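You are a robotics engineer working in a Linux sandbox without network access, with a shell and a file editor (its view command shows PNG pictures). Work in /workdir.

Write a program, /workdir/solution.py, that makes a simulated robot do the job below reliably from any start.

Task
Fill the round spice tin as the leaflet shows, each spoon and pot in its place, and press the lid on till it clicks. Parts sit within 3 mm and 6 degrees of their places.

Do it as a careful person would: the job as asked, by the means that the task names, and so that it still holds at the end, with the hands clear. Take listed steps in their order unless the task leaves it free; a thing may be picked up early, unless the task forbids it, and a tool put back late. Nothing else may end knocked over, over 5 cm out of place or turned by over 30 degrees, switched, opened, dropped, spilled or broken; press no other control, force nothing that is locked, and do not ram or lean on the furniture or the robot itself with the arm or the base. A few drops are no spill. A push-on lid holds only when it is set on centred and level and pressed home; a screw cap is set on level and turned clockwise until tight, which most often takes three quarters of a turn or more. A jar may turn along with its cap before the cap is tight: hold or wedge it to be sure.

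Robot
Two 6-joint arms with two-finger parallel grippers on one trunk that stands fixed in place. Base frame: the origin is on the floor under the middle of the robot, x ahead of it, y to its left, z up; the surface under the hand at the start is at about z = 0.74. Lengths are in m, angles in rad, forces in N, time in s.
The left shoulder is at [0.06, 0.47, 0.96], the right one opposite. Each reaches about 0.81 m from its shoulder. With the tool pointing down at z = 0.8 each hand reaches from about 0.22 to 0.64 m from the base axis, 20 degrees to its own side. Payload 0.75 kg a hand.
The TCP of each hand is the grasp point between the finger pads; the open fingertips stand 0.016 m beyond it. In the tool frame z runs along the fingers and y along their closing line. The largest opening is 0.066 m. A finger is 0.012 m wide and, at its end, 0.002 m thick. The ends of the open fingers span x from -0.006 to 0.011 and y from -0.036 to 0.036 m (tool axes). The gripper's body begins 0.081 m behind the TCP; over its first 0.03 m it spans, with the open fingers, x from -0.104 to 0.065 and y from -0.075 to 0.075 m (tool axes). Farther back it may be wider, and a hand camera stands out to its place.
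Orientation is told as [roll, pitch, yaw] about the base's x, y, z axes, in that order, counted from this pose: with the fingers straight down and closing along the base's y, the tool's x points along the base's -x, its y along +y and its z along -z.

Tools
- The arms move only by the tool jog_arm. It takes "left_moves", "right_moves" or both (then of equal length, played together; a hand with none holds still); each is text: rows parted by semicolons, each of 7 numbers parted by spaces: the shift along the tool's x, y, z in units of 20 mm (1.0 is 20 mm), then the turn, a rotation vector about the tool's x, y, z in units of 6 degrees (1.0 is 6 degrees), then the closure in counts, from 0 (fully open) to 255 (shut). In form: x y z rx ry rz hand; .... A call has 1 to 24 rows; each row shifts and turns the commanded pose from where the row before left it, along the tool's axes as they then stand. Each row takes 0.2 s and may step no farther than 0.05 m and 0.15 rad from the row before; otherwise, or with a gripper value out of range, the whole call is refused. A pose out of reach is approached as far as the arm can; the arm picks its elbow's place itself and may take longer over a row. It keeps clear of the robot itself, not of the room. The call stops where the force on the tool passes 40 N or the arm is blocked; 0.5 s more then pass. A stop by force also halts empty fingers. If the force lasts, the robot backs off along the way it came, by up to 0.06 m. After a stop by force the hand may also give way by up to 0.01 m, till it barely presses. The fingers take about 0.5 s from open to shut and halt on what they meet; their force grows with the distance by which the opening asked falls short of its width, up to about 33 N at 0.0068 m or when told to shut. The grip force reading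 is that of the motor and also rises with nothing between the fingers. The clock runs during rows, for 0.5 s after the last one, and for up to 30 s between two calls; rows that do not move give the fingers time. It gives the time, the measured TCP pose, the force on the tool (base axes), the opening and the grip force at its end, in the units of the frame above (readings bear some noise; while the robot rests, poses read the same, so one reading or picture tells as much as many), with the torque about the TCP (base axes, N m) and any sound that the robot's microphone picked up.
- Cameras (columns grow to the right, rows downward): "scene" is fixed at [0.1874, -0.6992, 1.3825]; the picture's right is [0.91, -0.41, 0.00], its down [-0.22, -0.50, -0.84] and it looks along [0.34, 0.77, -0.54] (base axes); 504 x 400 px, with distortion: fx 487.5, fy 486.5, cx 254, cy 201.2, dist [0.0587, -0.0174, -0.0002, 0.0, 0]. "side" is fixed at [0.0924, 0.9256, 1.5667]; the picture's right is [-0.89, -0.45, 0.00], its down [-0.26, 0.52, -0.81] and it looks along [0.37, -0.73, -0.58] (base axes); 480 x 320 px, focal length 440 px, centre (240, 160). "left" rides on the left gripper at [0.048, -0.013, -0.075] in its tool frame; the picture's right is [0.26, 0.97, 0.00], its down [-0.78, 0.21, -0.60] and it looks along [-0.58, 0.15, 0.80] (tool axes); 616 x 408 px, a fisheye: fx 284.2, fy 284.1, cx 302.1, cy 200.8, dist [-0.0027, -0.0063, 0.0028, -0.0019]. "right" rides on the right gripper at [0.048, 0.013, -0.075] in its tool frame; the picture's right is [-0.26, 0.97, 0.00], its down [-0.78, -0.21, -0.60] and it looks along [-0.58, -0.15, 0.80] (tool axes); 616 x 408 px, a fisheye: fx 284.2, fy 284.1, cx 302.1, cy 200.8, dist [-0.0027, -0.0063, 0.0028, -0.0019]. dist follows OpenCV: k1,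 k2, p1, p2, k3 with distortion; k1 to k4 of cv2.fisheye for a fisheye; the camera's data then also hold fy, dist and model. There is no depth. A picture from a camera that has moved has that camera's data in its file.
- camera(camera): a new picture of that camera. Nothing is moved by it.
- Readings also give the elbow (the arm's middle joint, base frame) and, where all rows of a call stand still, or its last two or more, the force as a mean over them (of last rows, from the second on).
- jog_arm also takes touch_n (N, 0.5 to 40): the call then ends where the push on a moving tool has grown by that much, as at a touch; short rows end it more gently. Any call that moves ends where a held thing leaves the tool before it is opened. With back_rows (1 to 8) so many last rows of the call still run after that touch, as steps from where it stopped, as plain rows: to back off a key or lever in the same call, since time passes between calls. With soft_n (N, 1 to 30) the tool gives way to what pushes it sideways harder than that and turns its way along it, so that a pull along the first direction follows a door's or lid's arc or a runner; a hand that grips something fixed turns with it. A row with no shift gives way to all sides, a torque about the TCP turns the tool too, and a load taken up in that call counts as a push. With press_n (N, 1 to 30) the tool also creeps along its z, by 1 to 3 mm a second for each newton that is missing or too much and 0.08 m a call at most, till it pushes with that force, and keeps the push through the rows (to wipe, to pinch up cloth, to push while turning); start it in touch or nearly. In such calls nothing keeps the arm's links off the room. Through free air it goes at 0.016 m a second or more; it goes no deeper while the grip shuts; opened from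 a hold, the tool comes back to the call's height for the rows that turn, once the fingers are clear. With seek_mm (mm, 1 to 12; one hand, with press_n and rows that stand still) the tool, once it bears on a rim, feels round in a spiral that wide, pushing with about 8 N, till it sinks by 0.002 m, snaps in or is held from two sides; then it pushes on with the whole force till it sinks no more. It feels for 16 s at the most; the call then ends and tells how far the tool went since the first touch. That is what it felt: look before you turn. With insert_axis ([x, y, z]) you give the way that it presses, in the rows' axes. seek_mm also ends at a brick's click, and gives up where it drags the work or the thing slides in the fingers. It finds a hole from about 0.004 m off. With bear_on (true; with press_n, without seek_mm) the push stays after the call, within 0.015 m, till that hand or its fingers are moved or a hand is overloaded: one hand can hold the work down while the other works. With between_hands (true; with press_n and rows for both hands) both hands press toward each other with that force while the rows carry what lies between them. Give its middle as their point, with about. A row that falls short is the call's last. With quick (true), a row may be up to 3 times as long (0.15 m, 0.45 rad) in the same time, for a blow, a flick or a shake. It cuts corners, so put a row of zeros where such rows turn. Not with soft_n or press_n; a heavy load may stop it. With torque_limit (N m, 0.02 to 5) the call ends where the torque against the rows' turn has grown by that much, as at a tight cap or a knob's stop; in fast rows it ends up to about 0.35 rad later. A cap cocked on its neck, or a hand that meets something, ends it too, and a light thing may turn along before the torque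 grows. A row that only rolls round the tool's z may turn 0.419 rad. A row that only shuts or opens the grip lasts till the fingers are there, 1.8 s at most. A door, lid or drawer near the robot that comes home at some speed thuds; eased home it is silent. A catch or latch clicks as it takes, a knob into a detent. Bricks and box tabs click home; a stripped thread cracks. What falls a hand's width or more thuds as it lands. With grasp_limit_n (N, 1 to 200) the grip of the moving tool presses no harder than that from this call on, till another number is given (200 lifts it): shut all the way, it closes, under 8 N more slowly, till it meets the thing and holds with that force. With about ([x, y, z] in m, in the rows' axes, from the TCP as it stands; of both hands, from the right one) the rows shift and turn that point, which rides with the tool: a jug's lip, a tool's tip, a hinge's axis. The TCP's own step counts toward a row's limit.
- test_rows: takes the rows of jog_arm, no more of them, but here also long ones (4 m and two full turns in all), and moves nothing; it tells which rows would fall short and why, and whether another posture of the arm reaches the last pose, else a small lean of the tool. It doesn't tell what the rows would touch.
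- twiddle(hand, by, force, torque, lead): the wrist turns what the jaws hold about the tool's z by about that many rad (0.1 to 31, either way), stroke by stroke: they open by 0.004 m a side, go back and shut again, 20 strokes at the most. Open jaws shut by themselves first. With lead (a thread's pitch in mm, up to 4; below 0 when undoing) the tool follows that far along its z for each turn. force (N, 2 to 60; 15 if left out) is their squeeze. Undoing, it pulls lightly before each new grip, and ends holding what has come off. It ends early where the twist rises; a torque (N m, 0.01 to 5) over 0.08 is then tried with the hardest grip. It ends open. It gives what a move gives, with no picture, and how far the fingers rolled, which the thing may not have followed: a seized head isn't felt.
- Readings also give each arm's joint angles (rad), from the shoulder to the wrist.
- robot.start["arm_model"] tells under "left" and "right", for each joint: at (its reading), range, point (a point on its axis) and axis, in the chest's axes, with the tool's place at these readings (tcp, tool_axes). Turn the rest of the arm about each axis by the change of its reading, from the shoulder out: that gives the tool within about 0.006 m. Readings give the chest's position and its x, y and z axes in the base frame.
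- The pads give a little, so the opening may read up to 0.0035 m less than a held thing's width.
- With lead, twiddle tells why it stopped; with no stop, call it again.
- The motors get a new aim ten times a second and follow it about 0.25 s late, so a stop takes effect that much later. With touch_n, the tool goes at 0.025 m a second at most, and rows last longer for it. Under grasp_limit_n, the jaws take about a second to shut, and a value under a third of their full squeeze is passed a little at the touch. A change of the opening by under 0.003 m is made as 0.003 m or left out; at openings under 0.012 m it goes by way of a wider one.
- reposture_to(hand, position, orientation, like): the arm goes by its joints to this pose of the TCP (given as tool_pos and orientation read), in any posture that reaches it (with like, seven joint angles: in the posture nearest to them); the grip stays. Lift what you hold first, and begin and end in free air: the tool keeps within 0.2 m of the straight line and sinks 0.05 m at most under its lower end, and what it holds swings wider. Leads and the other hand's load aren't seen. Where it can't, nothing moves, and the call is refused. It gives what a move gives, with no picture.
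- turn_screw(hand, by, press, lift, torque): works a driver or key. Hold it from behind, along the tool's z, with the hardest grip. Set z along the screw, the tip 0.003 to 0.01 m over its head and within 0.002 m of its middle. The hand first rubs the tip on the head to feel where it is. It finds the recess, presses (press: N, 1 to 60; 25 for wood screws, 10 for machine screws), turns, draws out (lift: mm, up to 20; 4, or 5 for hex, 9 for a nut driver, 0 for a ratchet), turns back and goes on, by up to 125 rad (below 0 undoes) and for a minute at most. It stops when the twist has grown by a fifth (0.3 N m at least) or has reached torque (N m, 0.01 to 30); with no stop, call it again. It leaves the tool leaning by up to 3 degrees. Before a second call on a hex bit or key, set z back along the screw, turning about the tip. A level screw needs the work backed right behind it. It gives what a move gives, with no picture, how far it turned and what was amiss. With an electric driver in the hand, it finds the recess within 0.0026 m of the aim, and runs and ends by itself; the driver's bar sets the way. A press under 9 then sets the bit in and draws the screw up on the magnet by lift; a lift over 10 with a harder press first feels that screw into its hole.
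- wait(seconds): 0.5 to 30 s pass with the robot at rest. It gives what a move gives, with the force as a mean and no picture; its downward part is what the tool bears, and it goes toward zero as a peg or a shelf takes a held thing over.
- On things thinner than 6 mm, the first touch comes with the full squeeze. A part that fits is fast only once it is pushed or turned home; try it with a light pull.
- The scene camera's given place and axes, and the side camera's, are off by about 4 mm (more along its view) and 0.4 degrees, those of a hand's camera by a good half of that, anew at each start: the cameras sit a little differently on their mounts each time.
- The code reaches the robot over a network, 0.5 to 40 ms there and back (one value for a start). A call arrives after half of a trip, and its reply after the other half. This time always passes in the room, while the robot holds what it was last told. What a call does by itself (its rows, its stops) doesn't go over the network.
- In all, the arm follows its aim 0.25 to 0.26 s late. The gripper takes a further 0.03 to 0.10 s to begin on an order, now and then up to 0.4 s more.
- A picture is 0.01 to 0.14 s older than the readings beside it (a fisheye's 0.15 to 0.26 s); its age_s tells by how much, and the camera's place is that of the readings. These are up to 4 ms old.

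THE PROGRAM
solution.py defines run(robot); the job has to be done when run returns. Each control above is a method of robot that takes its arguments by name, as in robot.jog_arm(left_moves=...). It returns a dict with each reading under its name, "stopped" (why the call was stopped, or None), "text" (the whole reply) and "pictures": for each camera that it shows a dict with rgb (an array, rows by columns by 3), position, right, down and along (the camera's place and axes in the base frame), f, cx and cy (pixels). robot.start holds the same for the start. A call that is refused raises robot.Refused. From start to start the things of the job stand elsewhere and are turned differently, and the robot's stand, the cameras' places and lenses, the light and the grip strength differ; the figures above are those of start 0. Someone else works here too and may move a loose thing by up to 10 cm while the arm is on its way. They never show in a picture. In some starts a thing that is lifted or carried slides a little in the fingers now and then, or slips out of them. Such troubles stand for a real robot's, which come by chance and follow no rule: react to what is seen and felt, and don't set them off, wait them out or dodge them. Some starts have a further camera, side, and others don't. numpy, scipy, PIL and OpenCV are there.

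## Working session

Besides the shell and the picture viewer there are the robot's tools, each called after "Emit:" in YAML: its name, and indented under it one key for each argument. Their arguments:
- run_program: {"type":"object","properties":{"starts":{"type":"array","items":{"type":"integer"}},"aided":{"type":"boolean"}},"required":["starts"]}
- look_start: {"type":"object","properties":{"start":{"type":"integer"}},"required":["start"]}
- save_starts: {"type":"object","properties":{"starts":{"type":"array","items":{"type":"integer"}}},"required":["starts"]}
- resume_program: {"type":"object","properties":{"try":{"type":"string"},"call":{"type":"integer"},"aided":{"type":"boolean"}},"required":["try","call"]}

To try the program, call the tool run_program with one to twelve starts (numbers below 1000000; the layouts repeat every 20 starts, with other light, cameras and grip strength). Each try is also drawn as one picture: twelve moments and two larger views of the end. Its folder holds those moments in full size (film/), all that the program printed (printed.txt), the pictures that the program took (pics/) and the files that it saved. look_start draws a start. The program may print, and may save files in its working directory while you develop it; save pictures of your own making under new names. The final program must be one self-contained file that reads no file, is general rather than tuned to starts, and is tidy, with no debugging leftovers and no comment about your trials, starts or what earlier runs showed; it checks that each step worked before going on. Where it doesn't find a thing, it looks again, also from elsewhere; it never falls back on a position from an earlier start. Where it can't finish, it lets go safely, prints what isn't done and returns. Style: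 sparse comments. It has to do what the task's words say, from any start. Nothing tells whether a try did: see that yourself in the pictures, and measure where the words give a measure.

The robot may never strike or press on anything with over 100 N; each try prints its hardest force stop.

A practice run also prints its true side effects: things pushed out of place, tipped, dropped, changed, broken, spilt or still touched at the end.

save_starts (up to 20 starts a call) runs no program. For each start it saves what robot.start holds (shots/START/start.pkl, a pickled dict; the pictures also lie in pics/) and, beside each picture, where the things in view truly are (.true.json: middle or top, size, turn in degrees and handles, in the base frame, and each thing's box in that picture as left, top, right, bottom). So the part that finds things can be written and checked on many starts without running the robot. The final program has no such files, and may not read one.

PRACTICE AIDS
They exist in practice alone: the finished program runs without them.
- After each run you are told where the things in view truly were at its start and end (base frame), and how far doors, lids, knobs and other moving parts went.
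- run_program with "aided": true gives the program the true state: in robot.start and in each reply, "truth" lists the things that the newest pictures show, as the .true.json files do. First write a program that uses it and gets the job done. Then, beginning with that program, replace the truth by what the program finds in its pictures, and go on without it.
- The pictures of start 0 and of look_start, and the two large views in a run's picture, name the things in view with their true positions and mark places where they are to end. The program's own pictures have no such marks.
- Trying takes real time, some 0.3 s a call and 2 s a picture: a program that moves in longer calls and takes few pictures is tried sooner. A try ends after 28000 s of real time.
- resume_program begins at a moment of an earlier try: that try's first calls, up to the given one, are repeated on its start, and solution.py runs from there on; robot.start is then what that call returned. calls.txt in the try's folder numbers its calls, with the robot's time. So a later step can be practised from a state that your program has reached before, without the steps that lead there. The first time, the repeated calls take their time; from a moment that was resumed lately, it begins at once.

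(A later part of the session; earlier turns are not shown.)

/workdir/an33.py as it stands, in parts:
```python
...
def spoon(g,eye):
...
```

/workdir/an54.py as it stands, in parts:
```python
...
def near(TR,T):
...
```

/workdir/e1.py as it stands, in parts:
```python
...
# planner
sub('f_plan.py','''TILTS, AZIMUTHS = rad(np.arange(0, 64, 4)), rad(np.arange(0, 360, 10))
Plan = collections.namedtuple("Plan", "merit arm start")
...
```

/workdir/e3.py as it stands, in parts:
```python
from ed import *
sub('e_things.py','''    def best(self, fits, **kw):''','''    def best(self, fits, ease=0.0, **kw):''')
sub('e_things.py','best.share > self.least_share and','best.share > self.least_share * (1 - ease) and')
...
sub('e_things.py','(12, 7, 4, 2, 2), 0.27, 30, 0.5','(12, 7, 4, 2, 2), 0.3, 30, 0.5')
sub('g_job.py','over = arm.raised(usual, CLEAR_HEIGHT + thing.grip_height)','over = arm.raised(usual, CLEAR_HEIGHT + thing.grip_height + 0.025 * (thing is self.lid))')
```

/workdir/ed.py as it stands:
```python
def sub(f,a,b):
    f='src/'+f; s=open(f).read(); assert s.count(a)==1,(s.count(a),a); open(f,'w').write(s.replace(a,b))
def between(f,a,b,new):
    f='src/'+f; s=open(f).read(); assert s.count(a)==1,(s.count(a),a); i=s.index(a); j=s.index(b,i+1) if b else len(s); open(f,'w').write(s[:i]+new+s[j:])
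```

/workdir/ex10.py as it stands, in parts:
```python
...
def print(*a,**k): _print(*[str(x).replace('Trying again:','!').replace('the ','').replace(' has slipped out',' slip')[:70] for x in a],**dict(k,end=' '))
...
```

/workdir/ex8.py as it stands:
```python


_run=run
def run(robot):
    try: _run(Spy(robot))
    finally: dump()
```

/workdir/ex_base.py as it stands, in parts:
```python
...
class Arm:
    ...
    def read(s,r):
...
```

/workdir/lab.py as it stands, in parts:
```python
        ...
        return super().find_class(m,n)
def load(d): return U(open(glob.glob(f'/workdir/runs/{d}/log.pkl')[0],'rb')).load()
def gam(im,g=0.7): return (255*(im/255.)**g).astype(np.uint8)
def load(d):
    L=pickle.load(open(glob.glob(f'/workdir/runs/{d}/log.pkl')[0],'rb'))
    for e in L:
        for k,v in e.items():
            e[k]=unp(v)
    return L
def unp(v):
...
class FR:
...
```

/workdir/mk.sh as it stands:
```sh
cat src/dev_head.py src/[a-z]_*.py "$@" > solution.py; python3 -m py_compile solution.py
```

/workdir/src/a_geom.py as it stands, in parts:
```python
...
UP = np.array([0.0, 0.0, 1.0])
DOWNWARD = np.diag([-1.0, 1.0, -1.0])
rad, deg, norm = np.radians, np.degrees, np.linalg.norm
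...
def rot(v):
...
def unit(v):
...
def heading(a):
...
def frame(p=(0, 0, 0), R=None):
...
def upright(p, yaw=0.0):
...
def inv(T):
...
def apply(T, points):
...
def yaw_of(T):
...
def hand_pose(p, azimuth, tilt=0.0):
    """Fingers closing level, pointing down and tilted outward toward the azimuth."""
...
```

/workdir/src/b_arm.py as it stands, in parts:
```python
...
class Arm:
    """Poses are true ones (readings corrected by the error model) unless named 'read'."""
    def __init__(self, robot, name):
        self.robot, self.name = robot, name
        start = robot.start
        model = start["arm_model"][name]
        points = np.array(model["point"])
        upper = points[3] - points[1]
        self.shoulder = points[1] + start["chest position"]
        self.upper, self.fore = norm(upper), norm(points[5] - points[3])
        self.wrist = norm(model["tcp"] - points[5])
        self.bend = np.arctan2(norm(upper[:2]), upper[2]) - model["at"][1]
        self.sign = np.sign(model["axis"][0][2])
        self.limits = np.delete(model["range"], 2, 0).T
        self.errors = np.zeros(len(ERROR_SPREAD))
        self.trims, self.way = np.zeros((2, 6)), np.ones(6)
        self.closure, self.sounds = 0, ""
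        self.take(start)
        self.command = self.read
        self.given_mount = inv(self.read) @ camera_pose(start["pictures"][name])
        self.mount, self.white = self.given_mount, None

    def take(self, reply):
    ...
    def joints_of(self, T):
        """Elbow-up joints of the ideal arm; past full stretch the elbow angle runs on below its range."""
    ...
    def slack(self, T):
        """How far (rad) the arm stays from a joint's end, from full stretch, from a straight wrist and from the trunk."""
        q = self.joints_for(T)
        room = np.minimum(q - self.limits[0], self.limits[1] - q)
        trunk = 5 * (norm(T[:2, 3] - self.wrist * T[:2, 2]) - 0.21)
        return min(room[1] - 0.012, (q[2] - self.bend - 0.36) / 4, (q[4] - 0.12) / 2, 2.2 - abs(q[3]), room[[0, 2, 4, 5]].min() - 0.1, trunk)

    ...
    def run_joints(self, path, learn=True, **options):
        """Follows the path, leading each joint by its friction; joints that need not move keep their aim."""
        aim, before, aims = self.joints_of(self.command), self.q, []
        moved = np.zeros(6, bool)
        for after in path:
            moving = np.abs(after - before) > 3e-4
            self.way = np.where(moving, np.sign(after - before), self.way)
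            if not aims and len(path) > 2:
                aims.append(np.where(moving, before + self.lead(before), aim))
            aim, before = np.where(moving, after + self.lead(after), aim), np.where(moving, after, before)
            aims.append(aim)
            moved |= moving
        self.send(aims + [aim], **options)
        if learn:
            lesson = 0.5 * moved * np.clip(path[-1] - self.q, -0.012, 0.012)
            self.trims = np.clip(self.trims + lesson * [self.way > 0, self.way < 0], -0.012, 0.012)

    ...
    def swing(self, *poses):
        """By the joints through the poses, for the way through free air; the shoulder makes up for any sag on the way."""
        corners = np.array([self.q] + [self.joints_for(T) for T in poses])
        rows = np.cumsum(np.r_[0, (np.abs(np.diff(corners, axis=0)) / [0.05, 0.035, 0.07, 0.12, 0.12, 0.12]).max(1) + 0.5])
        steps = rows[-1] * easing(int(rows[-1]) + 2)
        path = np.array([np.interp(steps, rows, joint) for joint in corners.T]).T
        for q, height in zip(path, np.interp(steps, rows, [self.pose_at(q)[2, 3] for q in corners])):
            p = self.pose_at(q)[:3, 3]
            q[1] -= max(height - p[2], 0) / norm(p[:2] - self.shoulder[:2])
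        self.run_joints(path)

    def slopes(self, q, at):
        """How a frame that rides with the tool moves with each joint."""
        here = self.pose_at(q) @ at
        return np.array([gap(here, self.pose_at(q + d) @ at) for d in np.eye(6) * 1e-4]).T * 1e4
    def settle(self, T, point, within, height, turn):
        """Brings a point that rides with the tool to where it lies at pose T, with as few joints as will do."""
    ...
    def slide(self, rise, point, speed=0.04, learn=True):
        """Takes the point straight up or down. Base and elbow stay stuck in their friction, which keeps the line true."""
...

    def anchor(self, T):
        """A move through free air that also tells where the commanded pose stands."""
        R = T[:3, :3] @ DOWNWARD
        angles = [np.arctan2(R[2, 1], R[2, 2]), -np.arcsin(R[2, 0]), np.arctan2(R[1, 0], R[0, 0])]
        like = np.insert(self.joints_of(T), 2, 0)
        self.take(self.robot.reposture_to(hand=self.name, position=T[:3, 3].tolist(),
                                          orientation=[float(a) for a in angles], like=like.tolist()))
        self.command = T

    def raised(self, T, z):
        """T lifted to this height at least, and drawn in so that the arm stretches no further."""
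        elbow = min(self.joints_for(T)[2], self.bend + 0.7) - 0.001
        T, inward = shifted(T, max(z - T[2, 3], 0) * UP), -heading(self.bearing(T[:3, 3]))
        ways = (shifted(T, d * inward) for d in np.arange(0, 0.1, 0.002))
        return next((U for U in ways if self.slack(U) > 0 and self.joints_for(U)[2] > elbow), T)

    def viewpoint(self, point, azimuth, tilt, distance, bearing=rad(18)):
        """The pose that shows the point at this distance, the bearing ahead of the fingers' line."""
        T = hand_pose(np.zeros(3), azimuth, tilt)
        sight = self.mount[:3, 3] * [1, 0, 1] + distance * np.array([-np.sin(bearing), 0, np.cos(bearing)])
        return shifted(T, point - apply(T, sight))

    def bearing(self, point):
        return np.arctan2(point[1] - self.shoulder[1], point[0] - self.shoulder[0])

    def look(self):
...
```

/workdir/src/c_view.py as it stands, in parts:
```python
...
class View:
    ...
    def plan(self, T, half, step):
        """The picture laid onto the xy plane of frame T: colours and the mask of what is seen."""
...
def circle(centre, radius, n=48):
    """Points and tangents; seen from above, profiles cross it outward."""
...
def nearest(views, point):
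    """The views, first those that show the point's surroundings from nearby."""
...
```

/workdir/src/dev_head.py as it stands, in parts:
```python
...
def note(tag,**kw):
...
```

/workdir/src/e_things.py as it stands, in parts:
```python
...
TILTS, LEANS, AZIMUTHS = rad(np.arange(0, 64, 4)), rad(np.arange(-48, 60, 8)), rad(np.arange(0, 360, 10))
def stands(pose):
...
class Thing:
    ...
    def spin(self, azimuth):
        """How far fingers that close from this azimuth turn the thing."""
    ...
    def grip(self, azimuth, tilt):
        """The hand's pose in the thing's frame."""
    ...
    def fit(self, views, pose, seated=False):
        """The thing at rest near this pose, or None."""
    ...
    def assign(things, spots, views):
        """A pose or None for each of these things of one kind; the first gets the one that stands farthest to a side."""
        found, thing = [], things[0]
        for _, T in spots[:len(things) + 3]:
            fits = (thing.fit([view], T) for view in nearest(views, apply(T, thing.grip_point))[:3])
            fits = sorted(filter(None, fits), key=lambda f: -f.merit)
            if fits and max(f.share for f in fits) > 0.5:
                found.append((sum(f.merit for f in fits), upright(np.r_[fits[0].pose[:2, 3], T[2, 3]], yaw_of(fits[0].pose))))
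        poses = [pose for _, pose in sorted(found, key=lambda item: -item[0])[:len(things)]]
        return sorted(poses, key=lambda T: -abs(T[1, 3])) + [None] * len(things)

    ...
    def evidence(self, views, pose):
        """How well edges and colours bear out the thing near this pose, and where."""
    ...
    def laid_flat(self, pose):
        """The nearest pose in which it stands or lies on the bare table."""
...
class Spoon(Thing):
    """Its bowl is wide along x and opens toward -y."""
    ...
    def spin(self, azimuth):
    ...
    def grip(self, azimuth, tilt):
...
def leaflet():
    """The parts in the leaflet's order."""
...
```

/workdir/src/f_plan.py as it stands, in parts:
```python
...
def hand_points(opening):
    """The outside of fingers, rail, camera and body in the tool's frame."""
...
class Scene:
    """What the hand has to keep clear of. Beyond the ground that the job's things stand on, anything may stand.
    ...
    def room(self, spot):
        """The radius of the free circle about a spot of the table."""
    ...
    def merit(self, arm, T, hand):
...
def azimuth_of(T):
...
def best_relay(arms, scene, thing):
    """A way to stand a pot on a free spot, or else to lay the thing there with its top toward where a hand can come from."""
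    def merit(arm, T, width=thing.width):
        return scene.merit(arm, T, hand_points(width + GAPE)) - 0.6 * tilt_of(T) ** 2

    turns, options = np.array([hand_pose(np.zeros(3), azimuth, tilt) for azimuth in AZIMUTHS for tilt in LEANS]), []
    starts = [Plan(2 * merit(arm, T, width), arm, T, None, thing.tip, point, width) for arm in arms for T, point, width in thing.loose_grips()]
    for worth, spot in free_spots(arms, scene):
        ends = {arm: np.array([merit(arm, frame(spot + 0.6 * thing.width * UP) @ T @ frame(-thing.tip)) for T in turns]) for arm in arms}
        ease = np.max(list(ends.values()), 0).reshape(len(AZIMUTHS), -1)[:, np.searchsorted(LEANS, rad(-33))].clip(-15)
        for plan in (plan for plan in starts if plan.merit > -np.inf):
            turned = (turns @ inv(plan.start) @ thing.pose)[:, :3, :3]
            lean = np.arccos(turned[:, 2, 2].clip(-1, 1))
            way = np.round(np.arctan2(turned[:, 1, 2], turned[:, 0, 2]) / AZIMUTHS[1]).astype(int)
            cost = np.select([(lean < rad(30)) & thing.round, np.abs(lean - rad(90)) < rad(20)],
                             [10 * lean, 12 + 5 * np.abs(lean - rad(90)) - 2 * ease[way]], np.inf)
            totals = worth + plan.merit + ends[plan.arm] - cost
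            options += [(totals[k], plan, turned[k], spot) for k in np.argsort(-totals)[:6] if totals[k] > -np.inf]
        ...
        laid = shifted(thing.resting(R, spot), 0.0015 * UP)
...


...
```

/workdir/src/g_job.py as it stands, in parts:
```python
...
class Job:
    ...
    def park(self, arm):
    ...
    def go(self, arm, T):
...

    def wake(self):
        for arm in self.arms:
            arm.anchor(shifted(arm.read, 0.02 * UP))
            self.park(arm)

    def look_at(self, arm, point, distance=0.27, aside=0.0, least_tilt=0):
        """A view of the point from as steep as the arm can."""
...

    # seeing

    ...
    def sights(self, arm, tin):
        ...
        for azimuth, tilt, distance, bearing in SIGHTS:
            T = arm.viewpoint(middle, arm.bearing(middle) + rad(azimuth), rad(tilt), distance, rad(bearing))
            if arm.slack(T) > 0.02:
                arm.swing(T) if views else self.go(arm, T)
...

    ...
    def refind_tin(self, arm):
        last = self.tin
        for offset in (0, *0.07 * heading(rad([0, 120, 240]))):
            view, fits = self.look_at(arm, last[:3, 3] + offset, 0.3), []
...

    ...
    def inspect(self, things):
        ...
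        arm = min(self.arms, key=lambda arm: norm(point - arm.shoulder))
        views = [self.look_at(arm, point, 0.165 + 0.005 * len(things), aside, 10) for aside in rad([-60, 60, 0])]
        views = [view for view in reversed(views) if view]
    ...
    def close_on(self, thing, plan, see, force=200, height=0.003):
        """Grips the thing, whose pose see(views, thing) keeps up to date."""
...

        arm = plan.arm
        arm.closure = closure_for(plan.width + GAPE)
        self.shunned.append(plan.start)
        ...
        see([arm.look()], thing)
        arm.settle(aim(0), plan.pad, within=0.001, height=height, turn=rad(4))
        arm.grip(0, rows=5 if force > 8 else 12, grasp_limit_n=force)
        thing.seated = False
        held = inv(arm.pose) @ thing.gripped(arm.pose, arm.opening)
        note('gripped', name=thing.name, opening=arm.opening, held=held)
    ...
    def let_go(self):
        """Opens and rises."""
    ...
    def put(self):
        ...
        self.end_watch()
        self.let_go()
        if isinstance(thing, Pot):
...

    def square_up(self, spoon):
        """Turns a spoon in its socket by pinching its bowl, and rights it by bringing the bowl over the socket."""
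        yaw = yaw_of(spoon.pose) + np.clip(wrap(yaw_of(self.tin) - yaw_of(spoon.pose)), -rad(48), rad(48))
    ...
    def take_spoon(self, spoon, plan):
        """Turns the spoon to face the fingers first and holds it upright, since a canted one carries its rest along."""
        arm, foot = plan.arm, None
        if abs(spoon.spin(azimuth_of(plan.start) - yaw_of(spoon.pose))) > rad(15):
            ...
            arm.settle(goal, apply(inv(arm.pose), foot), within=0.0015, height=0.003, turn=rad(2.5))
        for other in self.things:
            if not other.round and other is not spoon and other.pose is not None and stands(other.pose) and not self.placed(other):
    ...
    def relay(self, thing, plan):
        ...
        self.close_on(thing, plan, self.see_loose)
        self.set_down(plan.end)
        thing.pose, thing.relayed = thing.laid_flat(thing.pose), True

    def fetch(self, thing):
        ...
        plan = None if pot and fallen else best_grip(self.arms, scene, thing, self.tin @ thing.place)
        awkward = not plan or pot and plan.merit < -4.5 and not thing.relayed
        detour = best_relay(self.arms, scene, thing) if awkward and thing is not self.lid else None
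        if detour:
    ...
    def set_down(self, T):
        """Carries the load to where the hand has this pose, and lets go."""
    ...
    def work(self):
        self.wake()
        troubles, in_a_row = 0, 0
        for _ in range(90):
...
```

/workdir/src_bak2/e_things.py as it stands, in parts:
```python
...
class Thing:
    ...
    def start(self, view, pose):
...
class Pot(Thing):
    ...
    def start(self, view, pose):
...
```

```bash
cd /workdir && cat > p1.py <<'EOF'
from ed import *
sub('b_arm.py','''        self.command = self.read
        self.given_mount''','''        self.command, self.adrift = self.read, True
        self.given_mount''')
sub('b_arm.py','''                self.command = self.read
                raise''','''                self.command, self.adrift = self.read, True
                raise''')
sub('b_arm.py','''        if learn:
            lesson''','''        if learn and not self.adrift:
            lesson''')
sub('b_arm.py','''        self.run_joints(path)

    def slopes''','''        self.run_joints(path)
        if self.adrift:
            self.anchor()

    def slopes''')
between('b_arm.py','    def anchor(self, T):','    def raised','''    def anchor(self):
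        """Makes the robot's commanded pose, which is unknown at first and after a stop, the one reckoned here."""
        R = self.command[:3, :3] @ DOWNWARD
        angles = [np.arctan2(R[2, 1], R[2, 2]), -np.arcsin(R[2, 0]), np.arctan2(R[1, 0], R[0, 0])]
        like = np.insert(self.joints_of(self.command), 2, 0)
        self.take(self.robot.reposture_to(hand=self.name, position=self.command[:3, 3].tolist(),
                                          orientation=[float(a) for a in angles], like=like.tolist()))
        self.adrift = False

''')
between('b_arm.py','    def viewpoint(','    def bearing','''    def viewpoint(self, point, aside, tilt, distance, bearing=rad(18)):
        """A pose that shows the point at this distance, the bearing ahead of the fingers' line, or None. It tilts more if it must."""
        sight = self.mount[:3, 3] * [1, 0, 1] + distance * np.array([-np.sin(bearing), 0, np.cos(bearing)])
        poses = (hand_pose(point, self.bearing(point) + aside, t) @ frame(-sight) for t in np.arange(tilt, rad(61) - bearing, rad(5)))
        return next((T for T in poses if self.slack(T) > 0.025), None)

''')
between('g_job.py','    def wake(self):','    # seeing','''    def look_at(self, arm, point, distance=0.27, aside=0.0, tilt=0.0):
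        """A view of the point, or None."""
        T = arm.viewpoint(point, aside, tilt, distance)
        if T is None:
            return None
        self.go(arm, T)
        return arm.look()

''')
sub('g_job.py','''arm.viewpoint(middle, arm.bearing(middle) + rad(azimuth), rad(tilt), distance, rad(bearing))
            if arm.slack(T) > 0.02:''','''arm.viewpoint(middle, rad(azimuth), rad(tilt), distance, rad(bearing))
            if T is not None:''')
sub('g_job.py','aside, 10) for aside','aside, rad(10)) for aside')
sub('g_job.py','''        self.wake()
''','''        for arm in self.arms:
            self.park(arm)
''')
sub('g_job.py','''for offset in (0, *0.07 * heading(rad([0, 120, 240]))):''','''for offset in (0, *0.13 * heading(arm.bearing(last[:3, 3]) + rad([90, -90, 180])), *0.07 * heading(rad([0, 120, 240]))):''')
sub('g_job.py','''    def square_up(self, spoon):
        """Turns a spoon in its socket by pinching its bowl, and rights it by bringing the bowl over the socket."""''','''    def stand_up(self, plan, foot):
        """Turns the hand about the foot of the spoon in it till that stands upright."""
        arm = plan.arm
        stem = unit(apply(arm.pose @ self.held, plan.point) - foot)
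        note('msg', text='stem %s' % (deg(stem[:2]).round(1),))
        goal = frame(foot, rot(np.cross(stem, UP))) @ frame(-foot) @ arm.pose
        arm.settle(goal, apply(inv(arm.pose), foot), within=0.0012, height=0.002, turn=rad(1.8))

    def square_up(self, spoon):
        """Turns a spoon in its socket by pinching its bowl, and rights it."""''')
between('g_job.py','''        arm = plan.arm
        miss = (self.tin @ spoon.place)''','        self.let_go()','''        self.stand_up(plan, (self.tin @ spoon.place)[:3, 3])
''')
between('g_job.py','        arm, foot = plan.arm, None','        for other in self.things:','''        foot = None
        if abs(spoon.spin(azimuth_of(plan.start) - yaw_of(spoon.pose))) > rad(15):
            self.close_on(spoon, plan, self.see_loose, force=5)
            foot = apply(spoon.pose, plan.point) - plan.point
            self.let_go()
        self.close_on(spoon, plan, self.see_loose)
        if foot is not None:
            self.stand_up(plan, foot)
''')
EOF
python3 p1.py && sh mk.sh ex8.py && python3 lv.py 032_start60 t | grep -v "fit lid\| tin 0" | cut -c1-150 | awk '$1>380' | head -90
```

```text
382 # 276 MSG turn 0 merit -3.7 az -91
388 # 281 MSG DROP spoon 6
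389 # 281 MSG the spoon has slipped out
444 # 319 SEARCH spoon 0.82 [429.  -90.6 769.1] yaw -168 lean 107.7 | err [5.4 7.2 3.7] yaw 16 tilt 108
446 # 319 PLAN relay right merit -29.9 tilt 0 az 90 -> -50 tilt 16
453 # 325 fit spoon 0.50/42 n7 [428.2 -88.9 768.9] yaw -169 lean 110.3 d [-2.3 -0.9 -0.2] | err [5.1 8.5 2.1] yaw 16 tilt 108
460 # 331 fit spoon 0.45/37 n7 [429.5 -93.5 769.3] yaw -167 lean 107.1 d [-0.2 -2.   0.4] | err [5.5 4.3 4.2] yaw 16 tilt 108
463 # 333 gripped 0.0175
475 # 343 PLAN relay right merit -30.1 tilt -8 az -20 -> -20 tilt -8
479 # 346 fit spoon 0.56/48 n7 [275.4   6.9 745.5] yaw 55 lean 86.4 d [-1.3 -6.2  0.5] | err [7.8 4.2 3.5] yaw -125 tilt 88
484 # 350 fit spoon 0.60/52 n7 [275.7   6.7 745.7] yaw 55 lean 85.2 d [ 3.3 -0.3  0.2] | err [8.1 4.1 4.3] yaw -125 tilt 88
486 # 351 gripped 0.0178
495 # 358 PLAN relay right merit -30.2 tilt -8 az -20 -> -30 tilt -8
499 # 361 fit spoon 0.66/56 n7 [274.2  14.2 745.2] yaw 51 lean 88.5 d [-2.3  5.2  0.2] | err [8.2 3.7 2. ] yaw -130 tilt 88
504 # 365 fit spoon 0.67/52 n7 [273.8  14.5 745.4] yaw 51 lean 85.1 d [-1.9  2.9  0.2] | err [7.6 3.8 4. ] yaw -130 tilt 88
507 # 367 gripped 0.0178
516 # 374 PLAN relay right merit -30.5 tilt -8 az -30 -> -20 tilt -8
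520 # 377 fit spoon 0.71/60 n7 [282.6  16.4 745.6] yaw 41 lean 85.0 d [0.4 2.4 0.6] | err [6.9 4.2 4.3] yaw -138 tilt 88
526 # 382 fit spoon 0.79/67 n7 [282.2  16.4 745.4] yaw 41 lean 83.6 d [-0.4 -0.  -0.2] | err [6.5 4.2 4.8] yaw -138 tilt 88
528 # 383 gripped 0.0
529 # 383 MSG the spoon was not gripped
573 # 420 fit spoon 0.37/15 n16 [316.1  -6.8 748. ] yaw 133 lean 0.7 d [-0.7  0.4  0. ] | err [16.8 -5.  35. ] yaw -135 tilt 88
574 # 420 fit spoon 0.51/20 n16 [313.7 -17.5 747.9] yaw 131 lean 2.7 d [ 1.7 -7.9 -0.1] | err [ 14.9 -17.   34.9] yaw -135 tilt 88
575 # 420 fit spoon 0.21/11 n16 [300.  -21.5 747.9] yaw -76 lean 1.2 d [ 2.4  2.5 -0.1] | err [  1.4 -19.   34.9] yaw -135 tilt 88
584 # 420 PLAN spoon right merit -4.1 tilt 48 az 156 -> 164 tilt 48
591 # 426 fit spoon 0.23/13 n16 [326.5  -3.8 748. ] yaw -42 lean 2.7 d [-1.6 -0.7 -0. ] | err [26.5 -2.9 34.9] yaw -135 tilt 88
592 # 426 MSG the spoon is not where it was
637 # 464 fit spoon 0.40/19 n16 [315.5  -6.1 748. ] yaw 28 lean 0.9 d [-4.9  1.1  0. ] | err [17.  -4.3 35. ] yaw -135 tilt 88
638 # 464 fit spoon 0.49/19 n16 [315.8 -13.8 748. ] yaw 129 lean 1.9 d [-4.6 -6.6 -0. ] | err [ 16.6 -12.8  35. ] yaw -135 tilt 88
639 # 464 fit spoon 0.44/24 n16 [339.1  24.2 747.6] yaw -59 lean 5.9 d [ 4.3 17.  -0.4] | err [41.5 29.1 34.4] yaw -135 tilt 88
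647 # 464 SEARCH spoon 0.79 [283.5  23.3 742.3] yaw 47 lean 83.3 | err [6.6 3.9 1.9] yaw -135 tilt 88
649 # 464 PLAN relay right merit -34.3 tilt 0 az 110 -> 110 tilt -0
656 # 470 fit spoon 0.57/39 n7 [283.6  22.7 745.5] yaw 46 lean 85.7 d [-2.6 -0.9  0.5] | err [7.  3.3 3.8] yaw -135 tilt 88
662 # 475 fit spoon 0.58/39 n7 [283.6  21.7 745.6] yaw 46 lean 83.6 d [-1.5 -3.5  0.1] | err [6.9 2.4 5. ] yaw -135 tilt 88
664 # 476 gripped 0.0178
674 # 484 PLAN relay right merit -34.4 tilt 16 az 160 -> 160 tilt 16
678 # 487 fit spoon 0.51/44 n7 [283.3  18.1 745.1] yaw 42 lean 86.5 d [0.6 3.8 0.1] | err [7.  4.1 3. ] yaw -136 tilt 88
683 # 491 fit spoon 0.65/52 n7 [285.9  15.1 745. ] yaw 44 lean 83.0 d [ 1.  -5.7 -0.1] | err [10.3  2.   4.8] yaw -136 tilt 88
686 # 493 gripped 0.0
687 # 493 MSG the spoon was not gripped
732 # 531 fit spoon 0.42/17 n16 [310.7 -15.3 748. ] yaw 135 lean 1.1 d [-1.3 -3.3 -0. ] | err [ 12.5 -13.8  35. ] yaw -135 tilt 88
733 # 531 fit spoon 0.54/21 n16 [310.6  -7.4 748. ] yaw 127 lean 1.7 d [-1.4  4.6 -0. ] | err [12.6 -4.5 35. ] yaw -135 tilt 88
734 # 531 fit spoon 0.58/33 n16 [317.1 -15.8 747.9] yaw -43 lean 5.1 d [ 5.1 -3.8 -0.1] | err [ 17.6 -16.1  34.8] yaw -135 tilt 88
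735 # 531 fit spoon 0.33/13 n16 [297.1  98.7 748. ] yaw -178 lean 0.7 d [-1.7  0.3 -0. ] | err [ -1.2 101.   35. ] yaw -135 tilt 88
736 # 531 fit spoon 0.31/15 n16 [309.5  91.3 748. ] yaw 6 lean 1.0 d [1.1 1.3 0. ] | err [11.8 93.8 35. ] yaw -135 tilt 88
737 # 531 fit spoon 0.38/23 n16 [306.9  85.8 748. ] yaw -56 lean 1.0 d [-6.3 -1.8  0. ] | err [ 8.4 87.8 35. ] yaw -135 tilt 88
738 # 531 fit spoon 0.65/26 n16 [300.4  11.4 748. ] yaw 134 lean 1.1 d [-2.   1.8 -0. ] | err [ 1.9 13.6 35. ] yaw -135 tilt 88
739 # 531 fit spoon 0.57/23 n16 [289.8  12.2 748. ] yaw -49 lean 2.3 d [ 1.8 -3.4 -0. ] | err [-8.7 13.  34.9] yaw -135 tilt 88
740 # 531 fit spoon 0.29/17 n16 [295.4  33.9 748.2] yaw -24 lean 2.3 d [-7.   3.9  0.2] | err [-3.7 36.5 35.2] yaw -135 tilt 88
752 # 531 PLAN spoon right merit -3.6 tilt 4 az 107 -> 95 tilt 4
759 # 537 fit spoon 0.32/13 n16 [312.5 -13.9 748. ] yaw -39 lean 1.9 d [-4.7  1.9  0. ] | err [ 13.8 -12.7  35. ] yaw -135 tilt 88
760 # 537 MSG the spoon is not where it was
804 # 574 fit spoon 0.42/18 n16 [315.   -9.4 748. ] yaw 36 lean 1.8 d [-3.   1.4  0. ] | err [17.9 -7.  35. ] yaw -135 tilt 88
805 # 574 fit spoon 0.51/20 n16 [316.4 -20.2 748. ] yaw 130 lean 1.5 d [-2.8  1.4 -0. ] | err [ 17.7 -18.3  35. ] yaw -135 tilt 88
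806 # 574 fit spoon 0.00/0 n16 [318.  -10.8 748. ] yaw 0 lean 0.0 d [0. 0. 0.] | err [20.  -8.8 35. ] yaw -135 tilt 88
815 # 574 PLAN spoon right merit -4.0 tilt -0 az -0 -> 94 tilt -0
822 # 580 fit spoon 0.27/12 n16 [316.  -15.1 748. ] yaw 12 lean 1.1 d [-0.4  5.1  0. ] | err [ 17.9 -12.5  35. ] yaw -135 tilt 88
823 # 580 MSG the spoon is not where it was
866 # 616 fit spoon 0.53/21 n16 [314.4  -8.6 748. ] yaw -36 lean 0.6 d [ 0.  -2.6  0. ] | err [16.5 -6.9 35. ] yaw -135 tilt 88
867 # 616 fit spoon 0.43/21 n16 [314.2  -5.8 748. ] yaw 40 lean 0.9 d [-0.2  0.2  0. ] | err [15.9 -3.5 35. ] yaw -135 tilt 88
868 # 616 fit spoon 0.11/7 n16 [303.   -3.6 748.1] yaw -43 lean 3.4 d [-11.4   2.4   0.1] | err [ 3.2 -1.3 35.1] yaw -135 tilt 88
869 # 616 fit spoon 0.26/12 n16 [309.9  92.3 748. ] yaw 7 lean 0.7 d [1.5 1.1 0. ] | err [12.1 94.6 35. ] yaw -135 tilt 88
870 # 616 fit spoon 0.36/22 n16 [309.5  87.6 748. ] yaw -55 lean 1.4 d [-1.3 -1.2 -0. ] | err [10.8 89.2 35. ] yaw -135 tilt 88
871 # 616 fit spoon 0.29/12 n16 [298.7  98.5 748. ] yaw 152 lean 0.6 d [ 2.3  1.3 -0. ] | err [  0.8 100.8  35. ] yaw -135 tilt 88
883 # 616 PLAN spoon left merit -3.9 tilt 36 az -90 -> -90 tilt 36
887 # 619 fit spoon 0.10/6 n16 [326.5 -28.2 748.2] yaw 50 lean 1.6 d [-2.3 -5.2  0.2] | err [ 27.9 -26.9  35.2] yaw -135 tilt 88
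888 # 619 MSG the spoon is not where it was
933 # 657 fit spoon 0.51/20 n16 [312.3  -3.8 748. ] yaw 84 lean 0.7 d [-2.1  2.2 -0. ] | err [14.4 -1.4 35. ] yaw -135 tilt 88
934 # 657 fit spoon 0.44/18 n16 [315.  -16.4 748. ] yaw -50 lean 1.3 d [ 1.8 -4.4 -0. ] | err [ 17.5 -14.9  35. ] yaw -135 tilt 88
935 # 657 fit spoon 0.57/28 n16 [333.9  15.  747.7] yaw 144 lean 4.9 d [ 6.3 12.6 -0.3] | err [36.9 19.5 34.6] yaw -135 tilt 88
936 # 657 fit spoon 0.63/26 n16 [293.5   6.7 748. ] yaw -46 lean 1.1 d [ 3.1 -0.5 -0. ] | err [-4.6  8.1 35. ] yaw -135 tilt 88
937 # 657 fit spoon 0.65/17 n16 [294.2  18.2 748. ] yaw 135 lean 1.2 d [ 2.6 -3.4  0. ] | err [-3.3 19.7 35. ] yaw -135 tilt 88
938 # 657 fit spoon 0.28/17 n16 [297.4   4.8 748. ] yaw -125 lean 0.8 d [-7.4 -3.6  0. ] | err [-0.3  7.1 35. ] yaw -135 tilt 88
947 # 657 PLAN spoon right merit -6.8 tilt 0 az 85 -> 4 tilt 0
954 # 663 fit spoon 0.20/8 n16 [294.   15.6 748. ] yaw -38 lean 0.7 d [-0.2 -2.6 -0. ] | err [-4.  17.2 35. ] yaw -135 tilt 88
955 # 663 MSG the spoon is not where it was
999 # 700 fit spoon 0.41/18 n16 [322.7   1.9 748. ] yaw -55 lean 2.0 d [ 3.5  1.9 -0. ] | err [23.7  4.2 35. ] yaw -135 tilt 88
1000 # 700 fit spoon 0.46/19 n16 [319.1 -10.8 748. ] yaw -33 lean 1.1 d [ 1.1 -4.8  0. ] | err [21.5 -9.2 35. ] yaw -135 tilt 88
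1001 # 700 fit spoon 0.00/0 n16 [318.  -6. 748.] yaw 0 lean 0.0 d [0. 0. 0.] | err [20. -4. 35.] yaw -135 tilt 88
1002 # 700 fit spoon 0.21/13 n16 [313.4  89.8 748. ] yaw -155 lean 0.3 d [ 0.2 -0.2 -0. ] | err [15.5 91.7 35. ] yaw -135 tilt 88
1003 # 700 fit spoon 0.28/15 n16 [300.4  89.4 748. ] yaw 70 lean 0.4 d [-12.8  -0.6   0. ] | err [ 2.3 91.2 35. ] yaw -135 tilt 88
1004 # 700 fit spoon 0.23/3 n16 [311.7  89.2 748. ] yaw -45 lean 0.4 d [-1.5 -0.8 -0. ] | err [13.6 91.  35. ] yaw -135 tilt 88
1012 # 700 SEARCH spoon 0.83 [284.   24.1 747.7] yaw -134 lean 98.1 | err [ 7.8  4.6 -0.7] yaw -135 tilt 88
1014 # 700 PLAN relay right merit -37.4 tilt 0 az 100 -> -10 tilt -0
1021 # 706 fit spoon 0.69/40 n7 [283.5  23.4 744.9] yaw -135 lean 89.0 d [-1.6 -3.7 -0.1] | err [7.6 3.6 1.5] yaw -135 tilt 88
1026 # 710 fit spoon 0.84/49 n7 [284.7  23.1 744.8] yaw -136 lean 88.0 d [-1.9 -0.2 -0.2] | err [8.2 2.8 1.8] yaw -135 tilt 88
1029 # 712 gripped 0.0182
1039 # 720 PLAN spoon left merit -11.4 tilt -34 az -156 -> -111 tilt 56
1046 # 726 fit spoon 0.69/59 n7 [378.2   5.8 744. ] yaw 115 lean 98.0 d [ 5.3 -1.8 -1. ] | err [ 8.3  1.  -4.3] yaw 114 tilt 88
1048 # 727 MSG the left arm was stopped: out of reach
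```

```bash
cd /workdir && cat > an86.py <<'EOF'
from lv import *
for run in sys.argv[1:]:
    L=load(run); TR=[]; out=[]
    for i,e in enumerate(L):
        if e['tag']=='call' and e['r'].get('truth'): TR=e['r']['truth']; 
        if e['tag']=='call' and e['r'].get('truth'):
            for t in TR:
                if t['name'].endswith('spoon'): pass
        if e['tag']=='survey': V=e['views']
        if e['tag']=='found':
            for k,T in e['poses'].items():
                if k.startswith('spoon') and T is not None and stands(T) and T[2,3]>.746:
                    sp=Spoon(0); vs=nearest(V,apply(T,sp.middle))[:4]
                    for v in vs: v.screens=[]
                    ev,P=sp.evidence(vs,T); out.append('%.2f@%.2f'%(ev,T[0,3]))
    print(run,' '.join(out))
EOF
python3 an86.py 032_start58 032_start59 032_start60 032_start61 032_start62 026_start4{0,1,2,3,4,5,6,7,8,9}
```

```text
bash:  9387 Killed                     python3 an86.py 032_start58 032_start59 032_start60 032_start61 032_start62 026_start4{0,1,2,3,4,5,6,7,8,9}
```

```bash
cd /workdir && sed -i 's/^def load(d):$/def load(d,only=None):/; s/^    for e in L:\n        for k,v/XX/' lab.py && python3 - <<'EOF'
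s=open('/workdir/lab.py').read()
s=s.replace("    for e in L:\n        for k,v in e.items():\n            e[k]=unp(v)","    for e in L:\n        if only and e['tag'] not in only: continue\n        for k,v in e.items():\n            e[k]=unp(v)")
open('/workdir/lab.py','w').write(s)
s=open('/workdir/an86.py').read().replace("load(run)","load(run,['x'])").replace("V=e['views']","V=unp(e['views'])")
open('/workdir/an86.py','w').write(s)
EOF
for r in 032_start58 032_start59 032_start60 032_start61 032_start62 026_start4{0,1,2,3,4,5,6,7,8,9}; do python3 an86.py $r; done
```

```text
032_start58 0.85@0.68 0.87@0.65 0.79@0.65
032_start59 0.83@0.66 0.82@0.64 0.70@0.64
032_start60 0.77@0.65 0.71@0.66 0.31@0.31 0.26@0.32 0.21@0.32 0.26@0.31 0.20@0.29
032_start61 0.85@0.68 0.75@0.69
032_start62 0.83@0.65 0.76@0.66 0.79@0.64 0.75@0.66
026_start43 Traceback (most recent call last):
  File "/workdir/an86.py", line 9, in <module>
    if e['tag']=='survey': V=unp(e['views'])
                                 ~^^^^^^^^^
KeyError: 'views'
Traceback (most recent call last):
  File "/workdir/an86.py", line 9, in <module>
    if e['tag']=='survey': V=unp(e['views'])
                                 ~^^^^^^^^^
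KeyError: 'views'
Traceback (most recent call last):
  File "/workdir/an86.py", line 9, in <module>
    if e['tag']=='survey': V=unp(e['views'])
                                 ~^^^^^^^^^
KeyError: 'views'
Traceback (most recent call last):
  File "/workdir/an86.py", line 9, in <module>
    if e['tag']=='survey': V=unp(e['views'])
                                 ~^^^^^^^^^
KeyError: 'views'
Traceback (most recent call last):
  File "/workdir/an86.py", line 9, in <module>
    if e['tag']=='survey': V=unp(e['views'])
                                 ~^^^^^^^^^
KeyError: 'views'
Traceback (most recent call last):
  File "/workdir/an86.py", line 9, in <module>
    if e['tag']=='survey': V=unp(e['views'])
                                 ~^^^^^^^^^
KeyError: 'views'
Traceback (most recent call last):
  File "/workdir/an86.py", line 9, in <module>
    if e['tag']=='survey': V=unp(e['views'])
                                 ~^^^^^^^^^
KeyError: 'views'
Traceback (most recent call last):
  File "/workdir/an86.py", line 9, in <module>
    if e['tag']=='survey': V=unp(e['views'])
                                 ~^^^^^^^^^
KeyError: 'views'
Traceback (most recent call last):
  File "/workdir/an86.py", line 9, in <module>
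    if e['tag']=='survey': V=unp(e['views'])
                                 ~^^^^^^^^^
KeyError: 'views'
```

```bash
cd /workdir && python3 an76.py 032_start60 720 760 | cut -c1-330 | head -12; python3 - <<'EOF'
import pickle,numpy as np
st=pickle.load(open('/workdir/shots/0/start.pkl','rb')); print(np.degrees(st['arm_model']['left']['range']).round().tolist())
EOF
for r in runs/02[3-9]* runs/032*; do grep -c "out of reach" $r/printed.txt | tr '\n' ' '; done
```

```text
720 r 7 cl 151 p [328. -26. 790.] F [ 1.  1. -4.] q [59. 47. 68. -2. 68. 69.] op 26.9 
721 r 24 cl 151 p [ 350. -279. 1039.] F [6. 5. 3.] q [34. -1. 95. -2. 88. 13.] op 26.9 
722 r 9 cl 151 p [ 323. -337. 1042.] F [7. 4. 4.] q [ 28. -11. 105.  -2.  87.  -1.] op 26.9 
723 l 24 cl 139 p [317.   9. 953.] F [-4. 11. -2.] q [ 71.  40.  54. -28.  92. -77.] op 30.1 
724 l 12 cl 139 p [315. -10. 804.] F [ 0. -1. 12.] q [ 72.  53.  60. -31.  75. -71.] op 30.1 
727 l 2 cl 139 p [316. -10. 804.] F [-2.  8. 11.] q [ 72.  53.  60. -31.  75. -70.] op 30.1  1.314, -1.23]
left_elbow: [0.143, 0.207, 1.0928]
left hand out of reach, approached as far as the arm can: row 1 (row 1: the arm would meet the robot's body; short by 0.016 m and 
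729 l 10 cl 139 p [316. -11. 841.] F [  4. -14.  -2.] q [ 72.  49.  60. -31.  78. -72.] op 30.1 
730 l 24 cl 0 p [ 352.  269. 1035.] F [ 7. -5.  4.] q [ 37.   0.  94.  -4.  87. -17.] op 66.1 
731 l 10 cl 0 p [ 319.  326. 1042.] F [ 6. -2.  4.] q [ 27. -11. 106.   3.  86.   0.] op 66.1 
732 r 21 cl 0 p [ 390. -149.  954.] F [-7. -8. -2.] q [45. 23. 78. -2. 80. -0.] op 66.1 
[[-175.0, 175.0], [-104.0, 70.0], [0.0, 0.0], [2.0, 178.0], [-175.0, 175.0], [-105.0, 126.0], [-175.0, 175.0]]
0 0 0 0 0 0 0 0 0 0 0 0 0 0 0 0 0 0 0 0 0 0 0 0 0 0 0 0 0 0 0 0 0 0 0 0 0 0 0 0 0 0 0 1 0 0 0 0 0 1 0 0 
```

```bash
cd /workdir && cat > p2.py <<'EOF'
from ed import *
sub('b_arm.py','''        trunk = 5 * (norm(T[:2, 3] - self.wrist * T[:2, 2]) - 0.21)
        return min(room[1] - 0.012, (q[2] - self.bend - 0.36) / 4, (q[4] - 0.12) / 2, 2.2 - abs(q[3]), room[[0, 2, 4, 5]].min() - 0.1, trunk)''','''        trunk = min(5 * (norm(T[:2, 3] - self.wrist * T[:2, 2]) - 0.21), 1.23 - q[0])
        wrist = min((q[4] - 0.12) / 2, 2.2 - abs(q[3]))
        return min(room[1] - 0.012, room[[0, 2, 4, 5]].min() - 0.1, (q[2] - self.bend - 0.36) / 4, wrist, trunk)''')
sub('e_things.py','''            if fits and max(f.share for f in fits) > 0.5:
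                found.append((sum(f.merit for f in fits), upright(np.r_[fits[0].pose[:2, 3], T[2, 3]], yaw_of(fits[0].pose))))
''','''            if fits and max(f.share for f in fits) > 0.5:
                pose = upright(np.r_[fits[0].pose[:2, 3], T[2, 3]], yaw_of(fits[0].pose))
                found.append((thing.evidence(near[:4], pose)[0], pose))
''')
sub('e_things.py','''            fits = (thing.fit([view], T) for view in nearest(views, apply(T, thing.grip_point))[:3])
            fits = sorted(filter(None, fits), key=lambda f: -f.merit)
''','''            near = nearest(views, apply(T, thing.grip_point))
            fits = sorted(filter(None, (thing.fit([view], T) for view in near[:3])), key=lambda f: -f.merit)
''')
sub('e_things.py','''        poses = [pose for _, pose in sorted(found, key=lambda item: -item[0])[:len(things)]]
''','''        note('msg', text='assign %s %s' % (thing.name, np.round([item[0] for item in found], 2)))
        poses = [pose for merit, pose in sorted(found, key=lambda item: -item[0])[:len(things)] if merit > thing.least_evidence]
''')
EOF
python3 p2.py; cat > an87.py <<'EOF'
from lv import *
import time
def state(run,idx):
    L=load(run,['x']); arms=[Arm(FR(L[0]['r']),h) for h in('left','right')]; things=leaflet(); ground=[]
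    for e in L[:idx+1]:
        if e['tag']=='calib':
            tin=e['tin']; ground+=list(circle(tin[:3,3],.1,16)[0])
            for a,x in zip(arms,e['errors']): a.errors=x
        if e['tag']=='found':
            for t,T in zip(things,e['poses'].values()):
                t.pose=T
                if T is not None: ground+=list(circle(apply(T,t.middle),t.solids[0][2]+.005,16)[0])
    return L,arms,things,tin,ground
if __name__=='__main__':
  for run,idx,k in [('032_start60',479,1),('032_start60',499,1),('032_start60',520,1),('032_start60',656,1),('032_start60',1046,1)]:
    L,arms,things,tin,ground=state(run,idx); th=things[k]; th.pose=th.laid_flat(L[idx]['T'])
    sc=Scene(tin,[t for t in things if t is not th],[],ground); goal=tin@th.place
    print(idx,th.pose[:3,3],'top toward',deg(np.arctan2(th.pose[1,2],th.pose[0,2])).round())
    for arm in arms:
        h=[(round(sc.merit(arm,th.pose@th.grip(a,t),hand_points(.03)),1),round(deg(a)),round(deg(t)),round(arm.slack(th.pose@th.grip(a,t)),3)) for a in AZIMUTHS for t in TILTS]
        print(' ',arm.name,sorted(h)[::-1][:3],'there',[max(round(sc.merit(arm,goal@th.grip(a,t),hand_points(.027)),1) for a in AZIMUTHS) for t in TILTS[-5:]])
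EOF
python3 an87.py | sed 's/np.float64//g'
```

```text
479 [0.28 0.01 0.74] top toward -35.0
  left [(-inf, 350, 60, (-11.021)), (-inf, 350, 56, (-11.495)), (-inf, 350, 52, (-11.917))] there [(-1.4), (-1.3), (-1.1), (-1.0), (-2.0)]
  right [(-inf, 350, 60, (-0.12)), (-inf, 350, 56, (-0.006)), (-inf, 350, 52, (0.105))] there [(-0.9), (-0.9), (-1.0), (-1.4), (-1.9)]
499 [0.27 0.01 0.74] top toward -39.0
  left [(-inf, 350, 60, (-10.121)), (-inf, 350, 56, (-10.644)), (-inf, 350, 52, (-11.119))] there [(-1.4), (-1.3), (-1.1), (-1.0), (-2.0)]
  right [((-5.2), 270, 60, (0.2)), (-inf, 350, 60, (-0.26)), (-inf, 350, 56, (-0.142))] there [(-0.9), (-0.9), (-1.0), (-1.4), (-1.9)]
520 [0.28 0.02 0.74] top toward -49.0
  left [(-inf, 350, 60, (-9.157)), (-inf, 350, 56, (-9.801)), (-inf, 350, 52, (-10.401))] there [(-1.4), (-1.3), (-1.1), (-1.0), (-2.0)]
  right [(-inf, 350, 60, (-0.53)), (-inf, 350, 56, (-0.409)), (-inf, 350, 52, (-0.289))] there [(-0.9), (-0.9), (-1.0), (-1.4), (-1.9)]
656 [0.28 0.02 0.74] top toward -44.0
  left [(-inf, 350, 60, (-9.277)), (-inf, 350, 56, (-9.867)), (-inf, 350, 52, (-10.411))] there [(-1.4), (-1.3), (-1.1), (-1.0), (-2.0)]
  right [(-inf, 350, 60, (-0.386)), (-inf, 350, 56, (-0.266)), (-inf, 350, 52, (-0.148))] there [(-0.9), (-0.9), (-1.1), (-1.4), (-1.9)]
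1046 [0.38 0.01 0.74] top toward -155.0
  left [(-inf, 350, 60, (-12.821)), (-inf, 350, 56, (-12.242)), (-inf, 350, 52, (-11.613))] there [(-1.4), (-1.3), (-1.1), (-1.0), (-2.0)]
  right [((-9.2), 90, 60, (0.048)), ((-10.1), 90, 56, (0.028)), (-inf, 350, 60, (-0.271))] there [(-0.9), (-0.8), (-1.0), (-1.4), (-1.9)]
```

```bash
cd /workdir && cat > p3.py <<'EOF'
from ed import *
between('f_plan.py','        ends = {arm: np.array(','        for plan in (plan','''        over = frame(spot + (thing.solids[0][2] + 0.001) * UP)
        ends = {arm: np.array([merit(arm, over @ T @ frame(-thing.tip)) for T in turns]) for arm in arms}
        ease = np.max(list(ends.values()), 0).reshape(len(AZIMUTHS), -1)[:, np.searchsorted(LEANS, rad(-33))].clip(-20)
        ease = np.min([np.roll(ease, k) for k in (-1, 0, 1)], 0)
''')
sub('g_job.py','''        self.set_down(plan.end)
''','''        self.set_down(plan.end)
        self.shunned.append(plan.end)
''')
sub('g_job.py','''        awkward = not plan or pot and plan.merit < -4.5 and not thing.relayed
''','''        awkward = not plan or (pot or fallen) and plan.merit < (-4.5 if pot else -12) and not thing.relayed
''')
sub('g_job.py','''turn=rad(4))
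        arm.grip(0,''','''turn=rad(4))
        if not thing.round and not stands(thing.pose):
            arm.slide(-0.003, plan.pad, learn=False)
        arm.grip(0,''')
EOF
python3 p3.py; cat an75.py; (python3 an75.py s 0 2 > o1.txt & python3 an75.py st 1 2 > o2.txt; wait); cat o1.txt o2.txt
```

```text
from an58 import *
def chain(arms,tin,things,ground,rest,th):
    out=''
    for k in range(4):
        sc=Scene(tin,[t for t in things if t is not th],rest,ground); pot=isinstance(th,Pot); fallen=not stands(th.pose)
        p=None if pot and fallen else best_grip(arms,sc,th,tin@th.place)
        if p: return out+' D%s%.1f(%d>%d)'%(p.arm.name[0],p.merit,deg(tilt_of(p.start)),deg(tilt_of(p.end)))
        p=best_relay(arms,sc,th)
        if not p: return out+' NONE'
        T=p.end@inv(p.start)@th.pose; out+=' R%s%.1f(%d>%d l%d)'%(p.arm.name[0],p.merit,deg(tilt_of(p.start)),deg(tilt_of(p.end)),deg(lean_of(T))); th.pose=th.laid_flat(T)
    return out+' LOOP'
def body(th): return apply(th.pose,np.vstack([circle(np.array([x,y,z]),r,12)[0] for x,y,r,top in th.solids for z in np.linspace(0,top,4)]))
if __name__=='__main__':
  kind=sys.argv[1]; rng=np.random.default_rng(1)
  for s in range(int(sys.argv[2]),20,int(sys.argv[3])):
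    arms,tin,things,ground=setup(s); feet=[t.pose[:3,3]-.008*UP for t in things[:2] if t.pose is not None]
    rest=np.mean(feet,0)+np.linspace(-.04,.04,5)[:,None]*unit(feet[0]-feet[1]) if len(feet)==2 else []
    i=0 if kind[0]=='s' else rng.integers(2,9); th=things[i]
    if th.pose is None: continue
    for t in things[:i]: t.pose=tin@t.place
    home=th.pose[:3,3].copy(); sc=Scene(tin,[t for t in things if t is not th],rest,ground); intin=kind[-1]=='t'
    for _ in range(5000):
        p=(tin@th.place)[:3,3]+rng.normal(0,.03,3) if intin else home+rng.uniform()*(tin[:3,3]-home)+rng.normal(0,.03,3)
        lean=rad(90) if not intin else rad(rng.choice([34,63,72,90,107,180])) if i else rad(rng.choice([77,90,105]))
        th.pose=shifted(th.resting(rot(rng.uniform(0,6.3)*UP)@rot([lean,0,0]),p),intin*rng.uniform(.003,.015)*UP)
        if sc.clearance(body(th),intin)>-.001 and intin==(norm((th.pose-tin)[:2,3])<.1): break
    else: continue
    t0=time.time(); print(s,th.name[:4],(100*th.pose[:2,3]).round(),'l%d dir %d'%(deg(lean),deg(np.arctan2(th.pose[1,2],th.pose[0,2]))),chain(arms,tin,things,ground,rest,th),'%ds'%(time.time()-t0),flush=True)
0 spoo [51. -1.] l90 dir 22  Rr-9.9(32>16 l102) Dr-15.9(-30>60) 1s
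2 spoo [52.  8.] l90 dir -41  Rl-16.6(-32>-24 l96) Rl-4.5(-16>-16 l90) Rl-4.5(-16>-16 l90) Rl-4.5(-16>-16 l90) LOOP 10s
4 spoo [60.  3.] l90 dir 85  Rl-15.4(-32>-8 l70) Dr-15.5(-33>56) 2s
6 spoo [52. -9.] l90 dir 94  Rr-7.4(16>24 l83) Rr-5.8(31>31 l90) Rr-5.8(31>31 l90) Rr-5.8(31>31 l90) LOOP 5s
8 spoo [62. 10.] l90 dir -148  NONE 1s
10 spoo [55. -6.] l90 dir 99  Rr-7.3(32>32 l90) Rr-5.0(24>24 l90) Rr-5.0(24>24 l90) Rr-5.0(24>24 l90) LOOP 6s
12 spoo [56.  9.] l90 dir 50  NONE 1s
14 spoo [48. -8.] l90 dir 52  Rr-5.0(16>16 l90) Rr-4.5(16>16 l90) Rr-4.5(16>16 l90) Rr-4.5(16>16 l90) LOOP 6s
16 spoo [58.  9.] l90 dir -99  NONE 1s
18 spoo [54. -2.] l90 dir 44  NONE 0s
1 spoo [ 32. -19.] l105 dir 22  Rr-2.1(-16>0 l92) Rl-3.1(0>0 l90) Rl-3.1(0>0 l90) Rl-3.1(0>0 l90) LOOP 6s
3 spoo [ 36. -13.] l105 dir -80  Rr-8.5(8>24 l89) Rl-3.5(8>8 l90) Rl-2.9(0>0 l90) Rl-2.9(0>0 l90) LOOP 6s
5 spoo [ 40. -21.] l77 dir 105  Dr-6.3(-37>40) 0s
7 spoo [ 41. -20.] l105 dir 75  Rr-4.1(0>24 l82) Rr-5.3(24>23 l90) Rr-5.3(24>23 l90) Rr-5.3(24>23 l90) LOOP 3s
9 spoo [ 43. -15.] l77 dir -154  Rr-5.3(0>31 l103) Rr-6.1(31>31 l90) Rr-6.1(31>31 l90) Rr-6.1(31>31 l90) LOOP 4s
11 spoo [ 35. -12.] l105 dir -118  NONE 1s
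13 spoo [ 37. -12.] l105 dir -144  Rr-7.4(-24>-24 l105) Rr-5.3(24>23 l90) Rr-5.3(24>23 l90) Rr-5.3(24>23 l90) LOOP 4s
15 spoo [ 42. -15.] l77 dir -176  Dr-12.7(-17>59) 0s
17 spoo [ 31. -10.] l105 dir -60  Rr-5.3(8>24 l89) Rr-5.0(24>24 l90) Rr-5.0(24>24 l90) Rr-5.0(24>24 l90) LOOP 4s
19 spoo [ 39. -16.] l90 dir -165  Rr-12.5(-8>0 l96) Dr-15.3(-30>60) 2s
```

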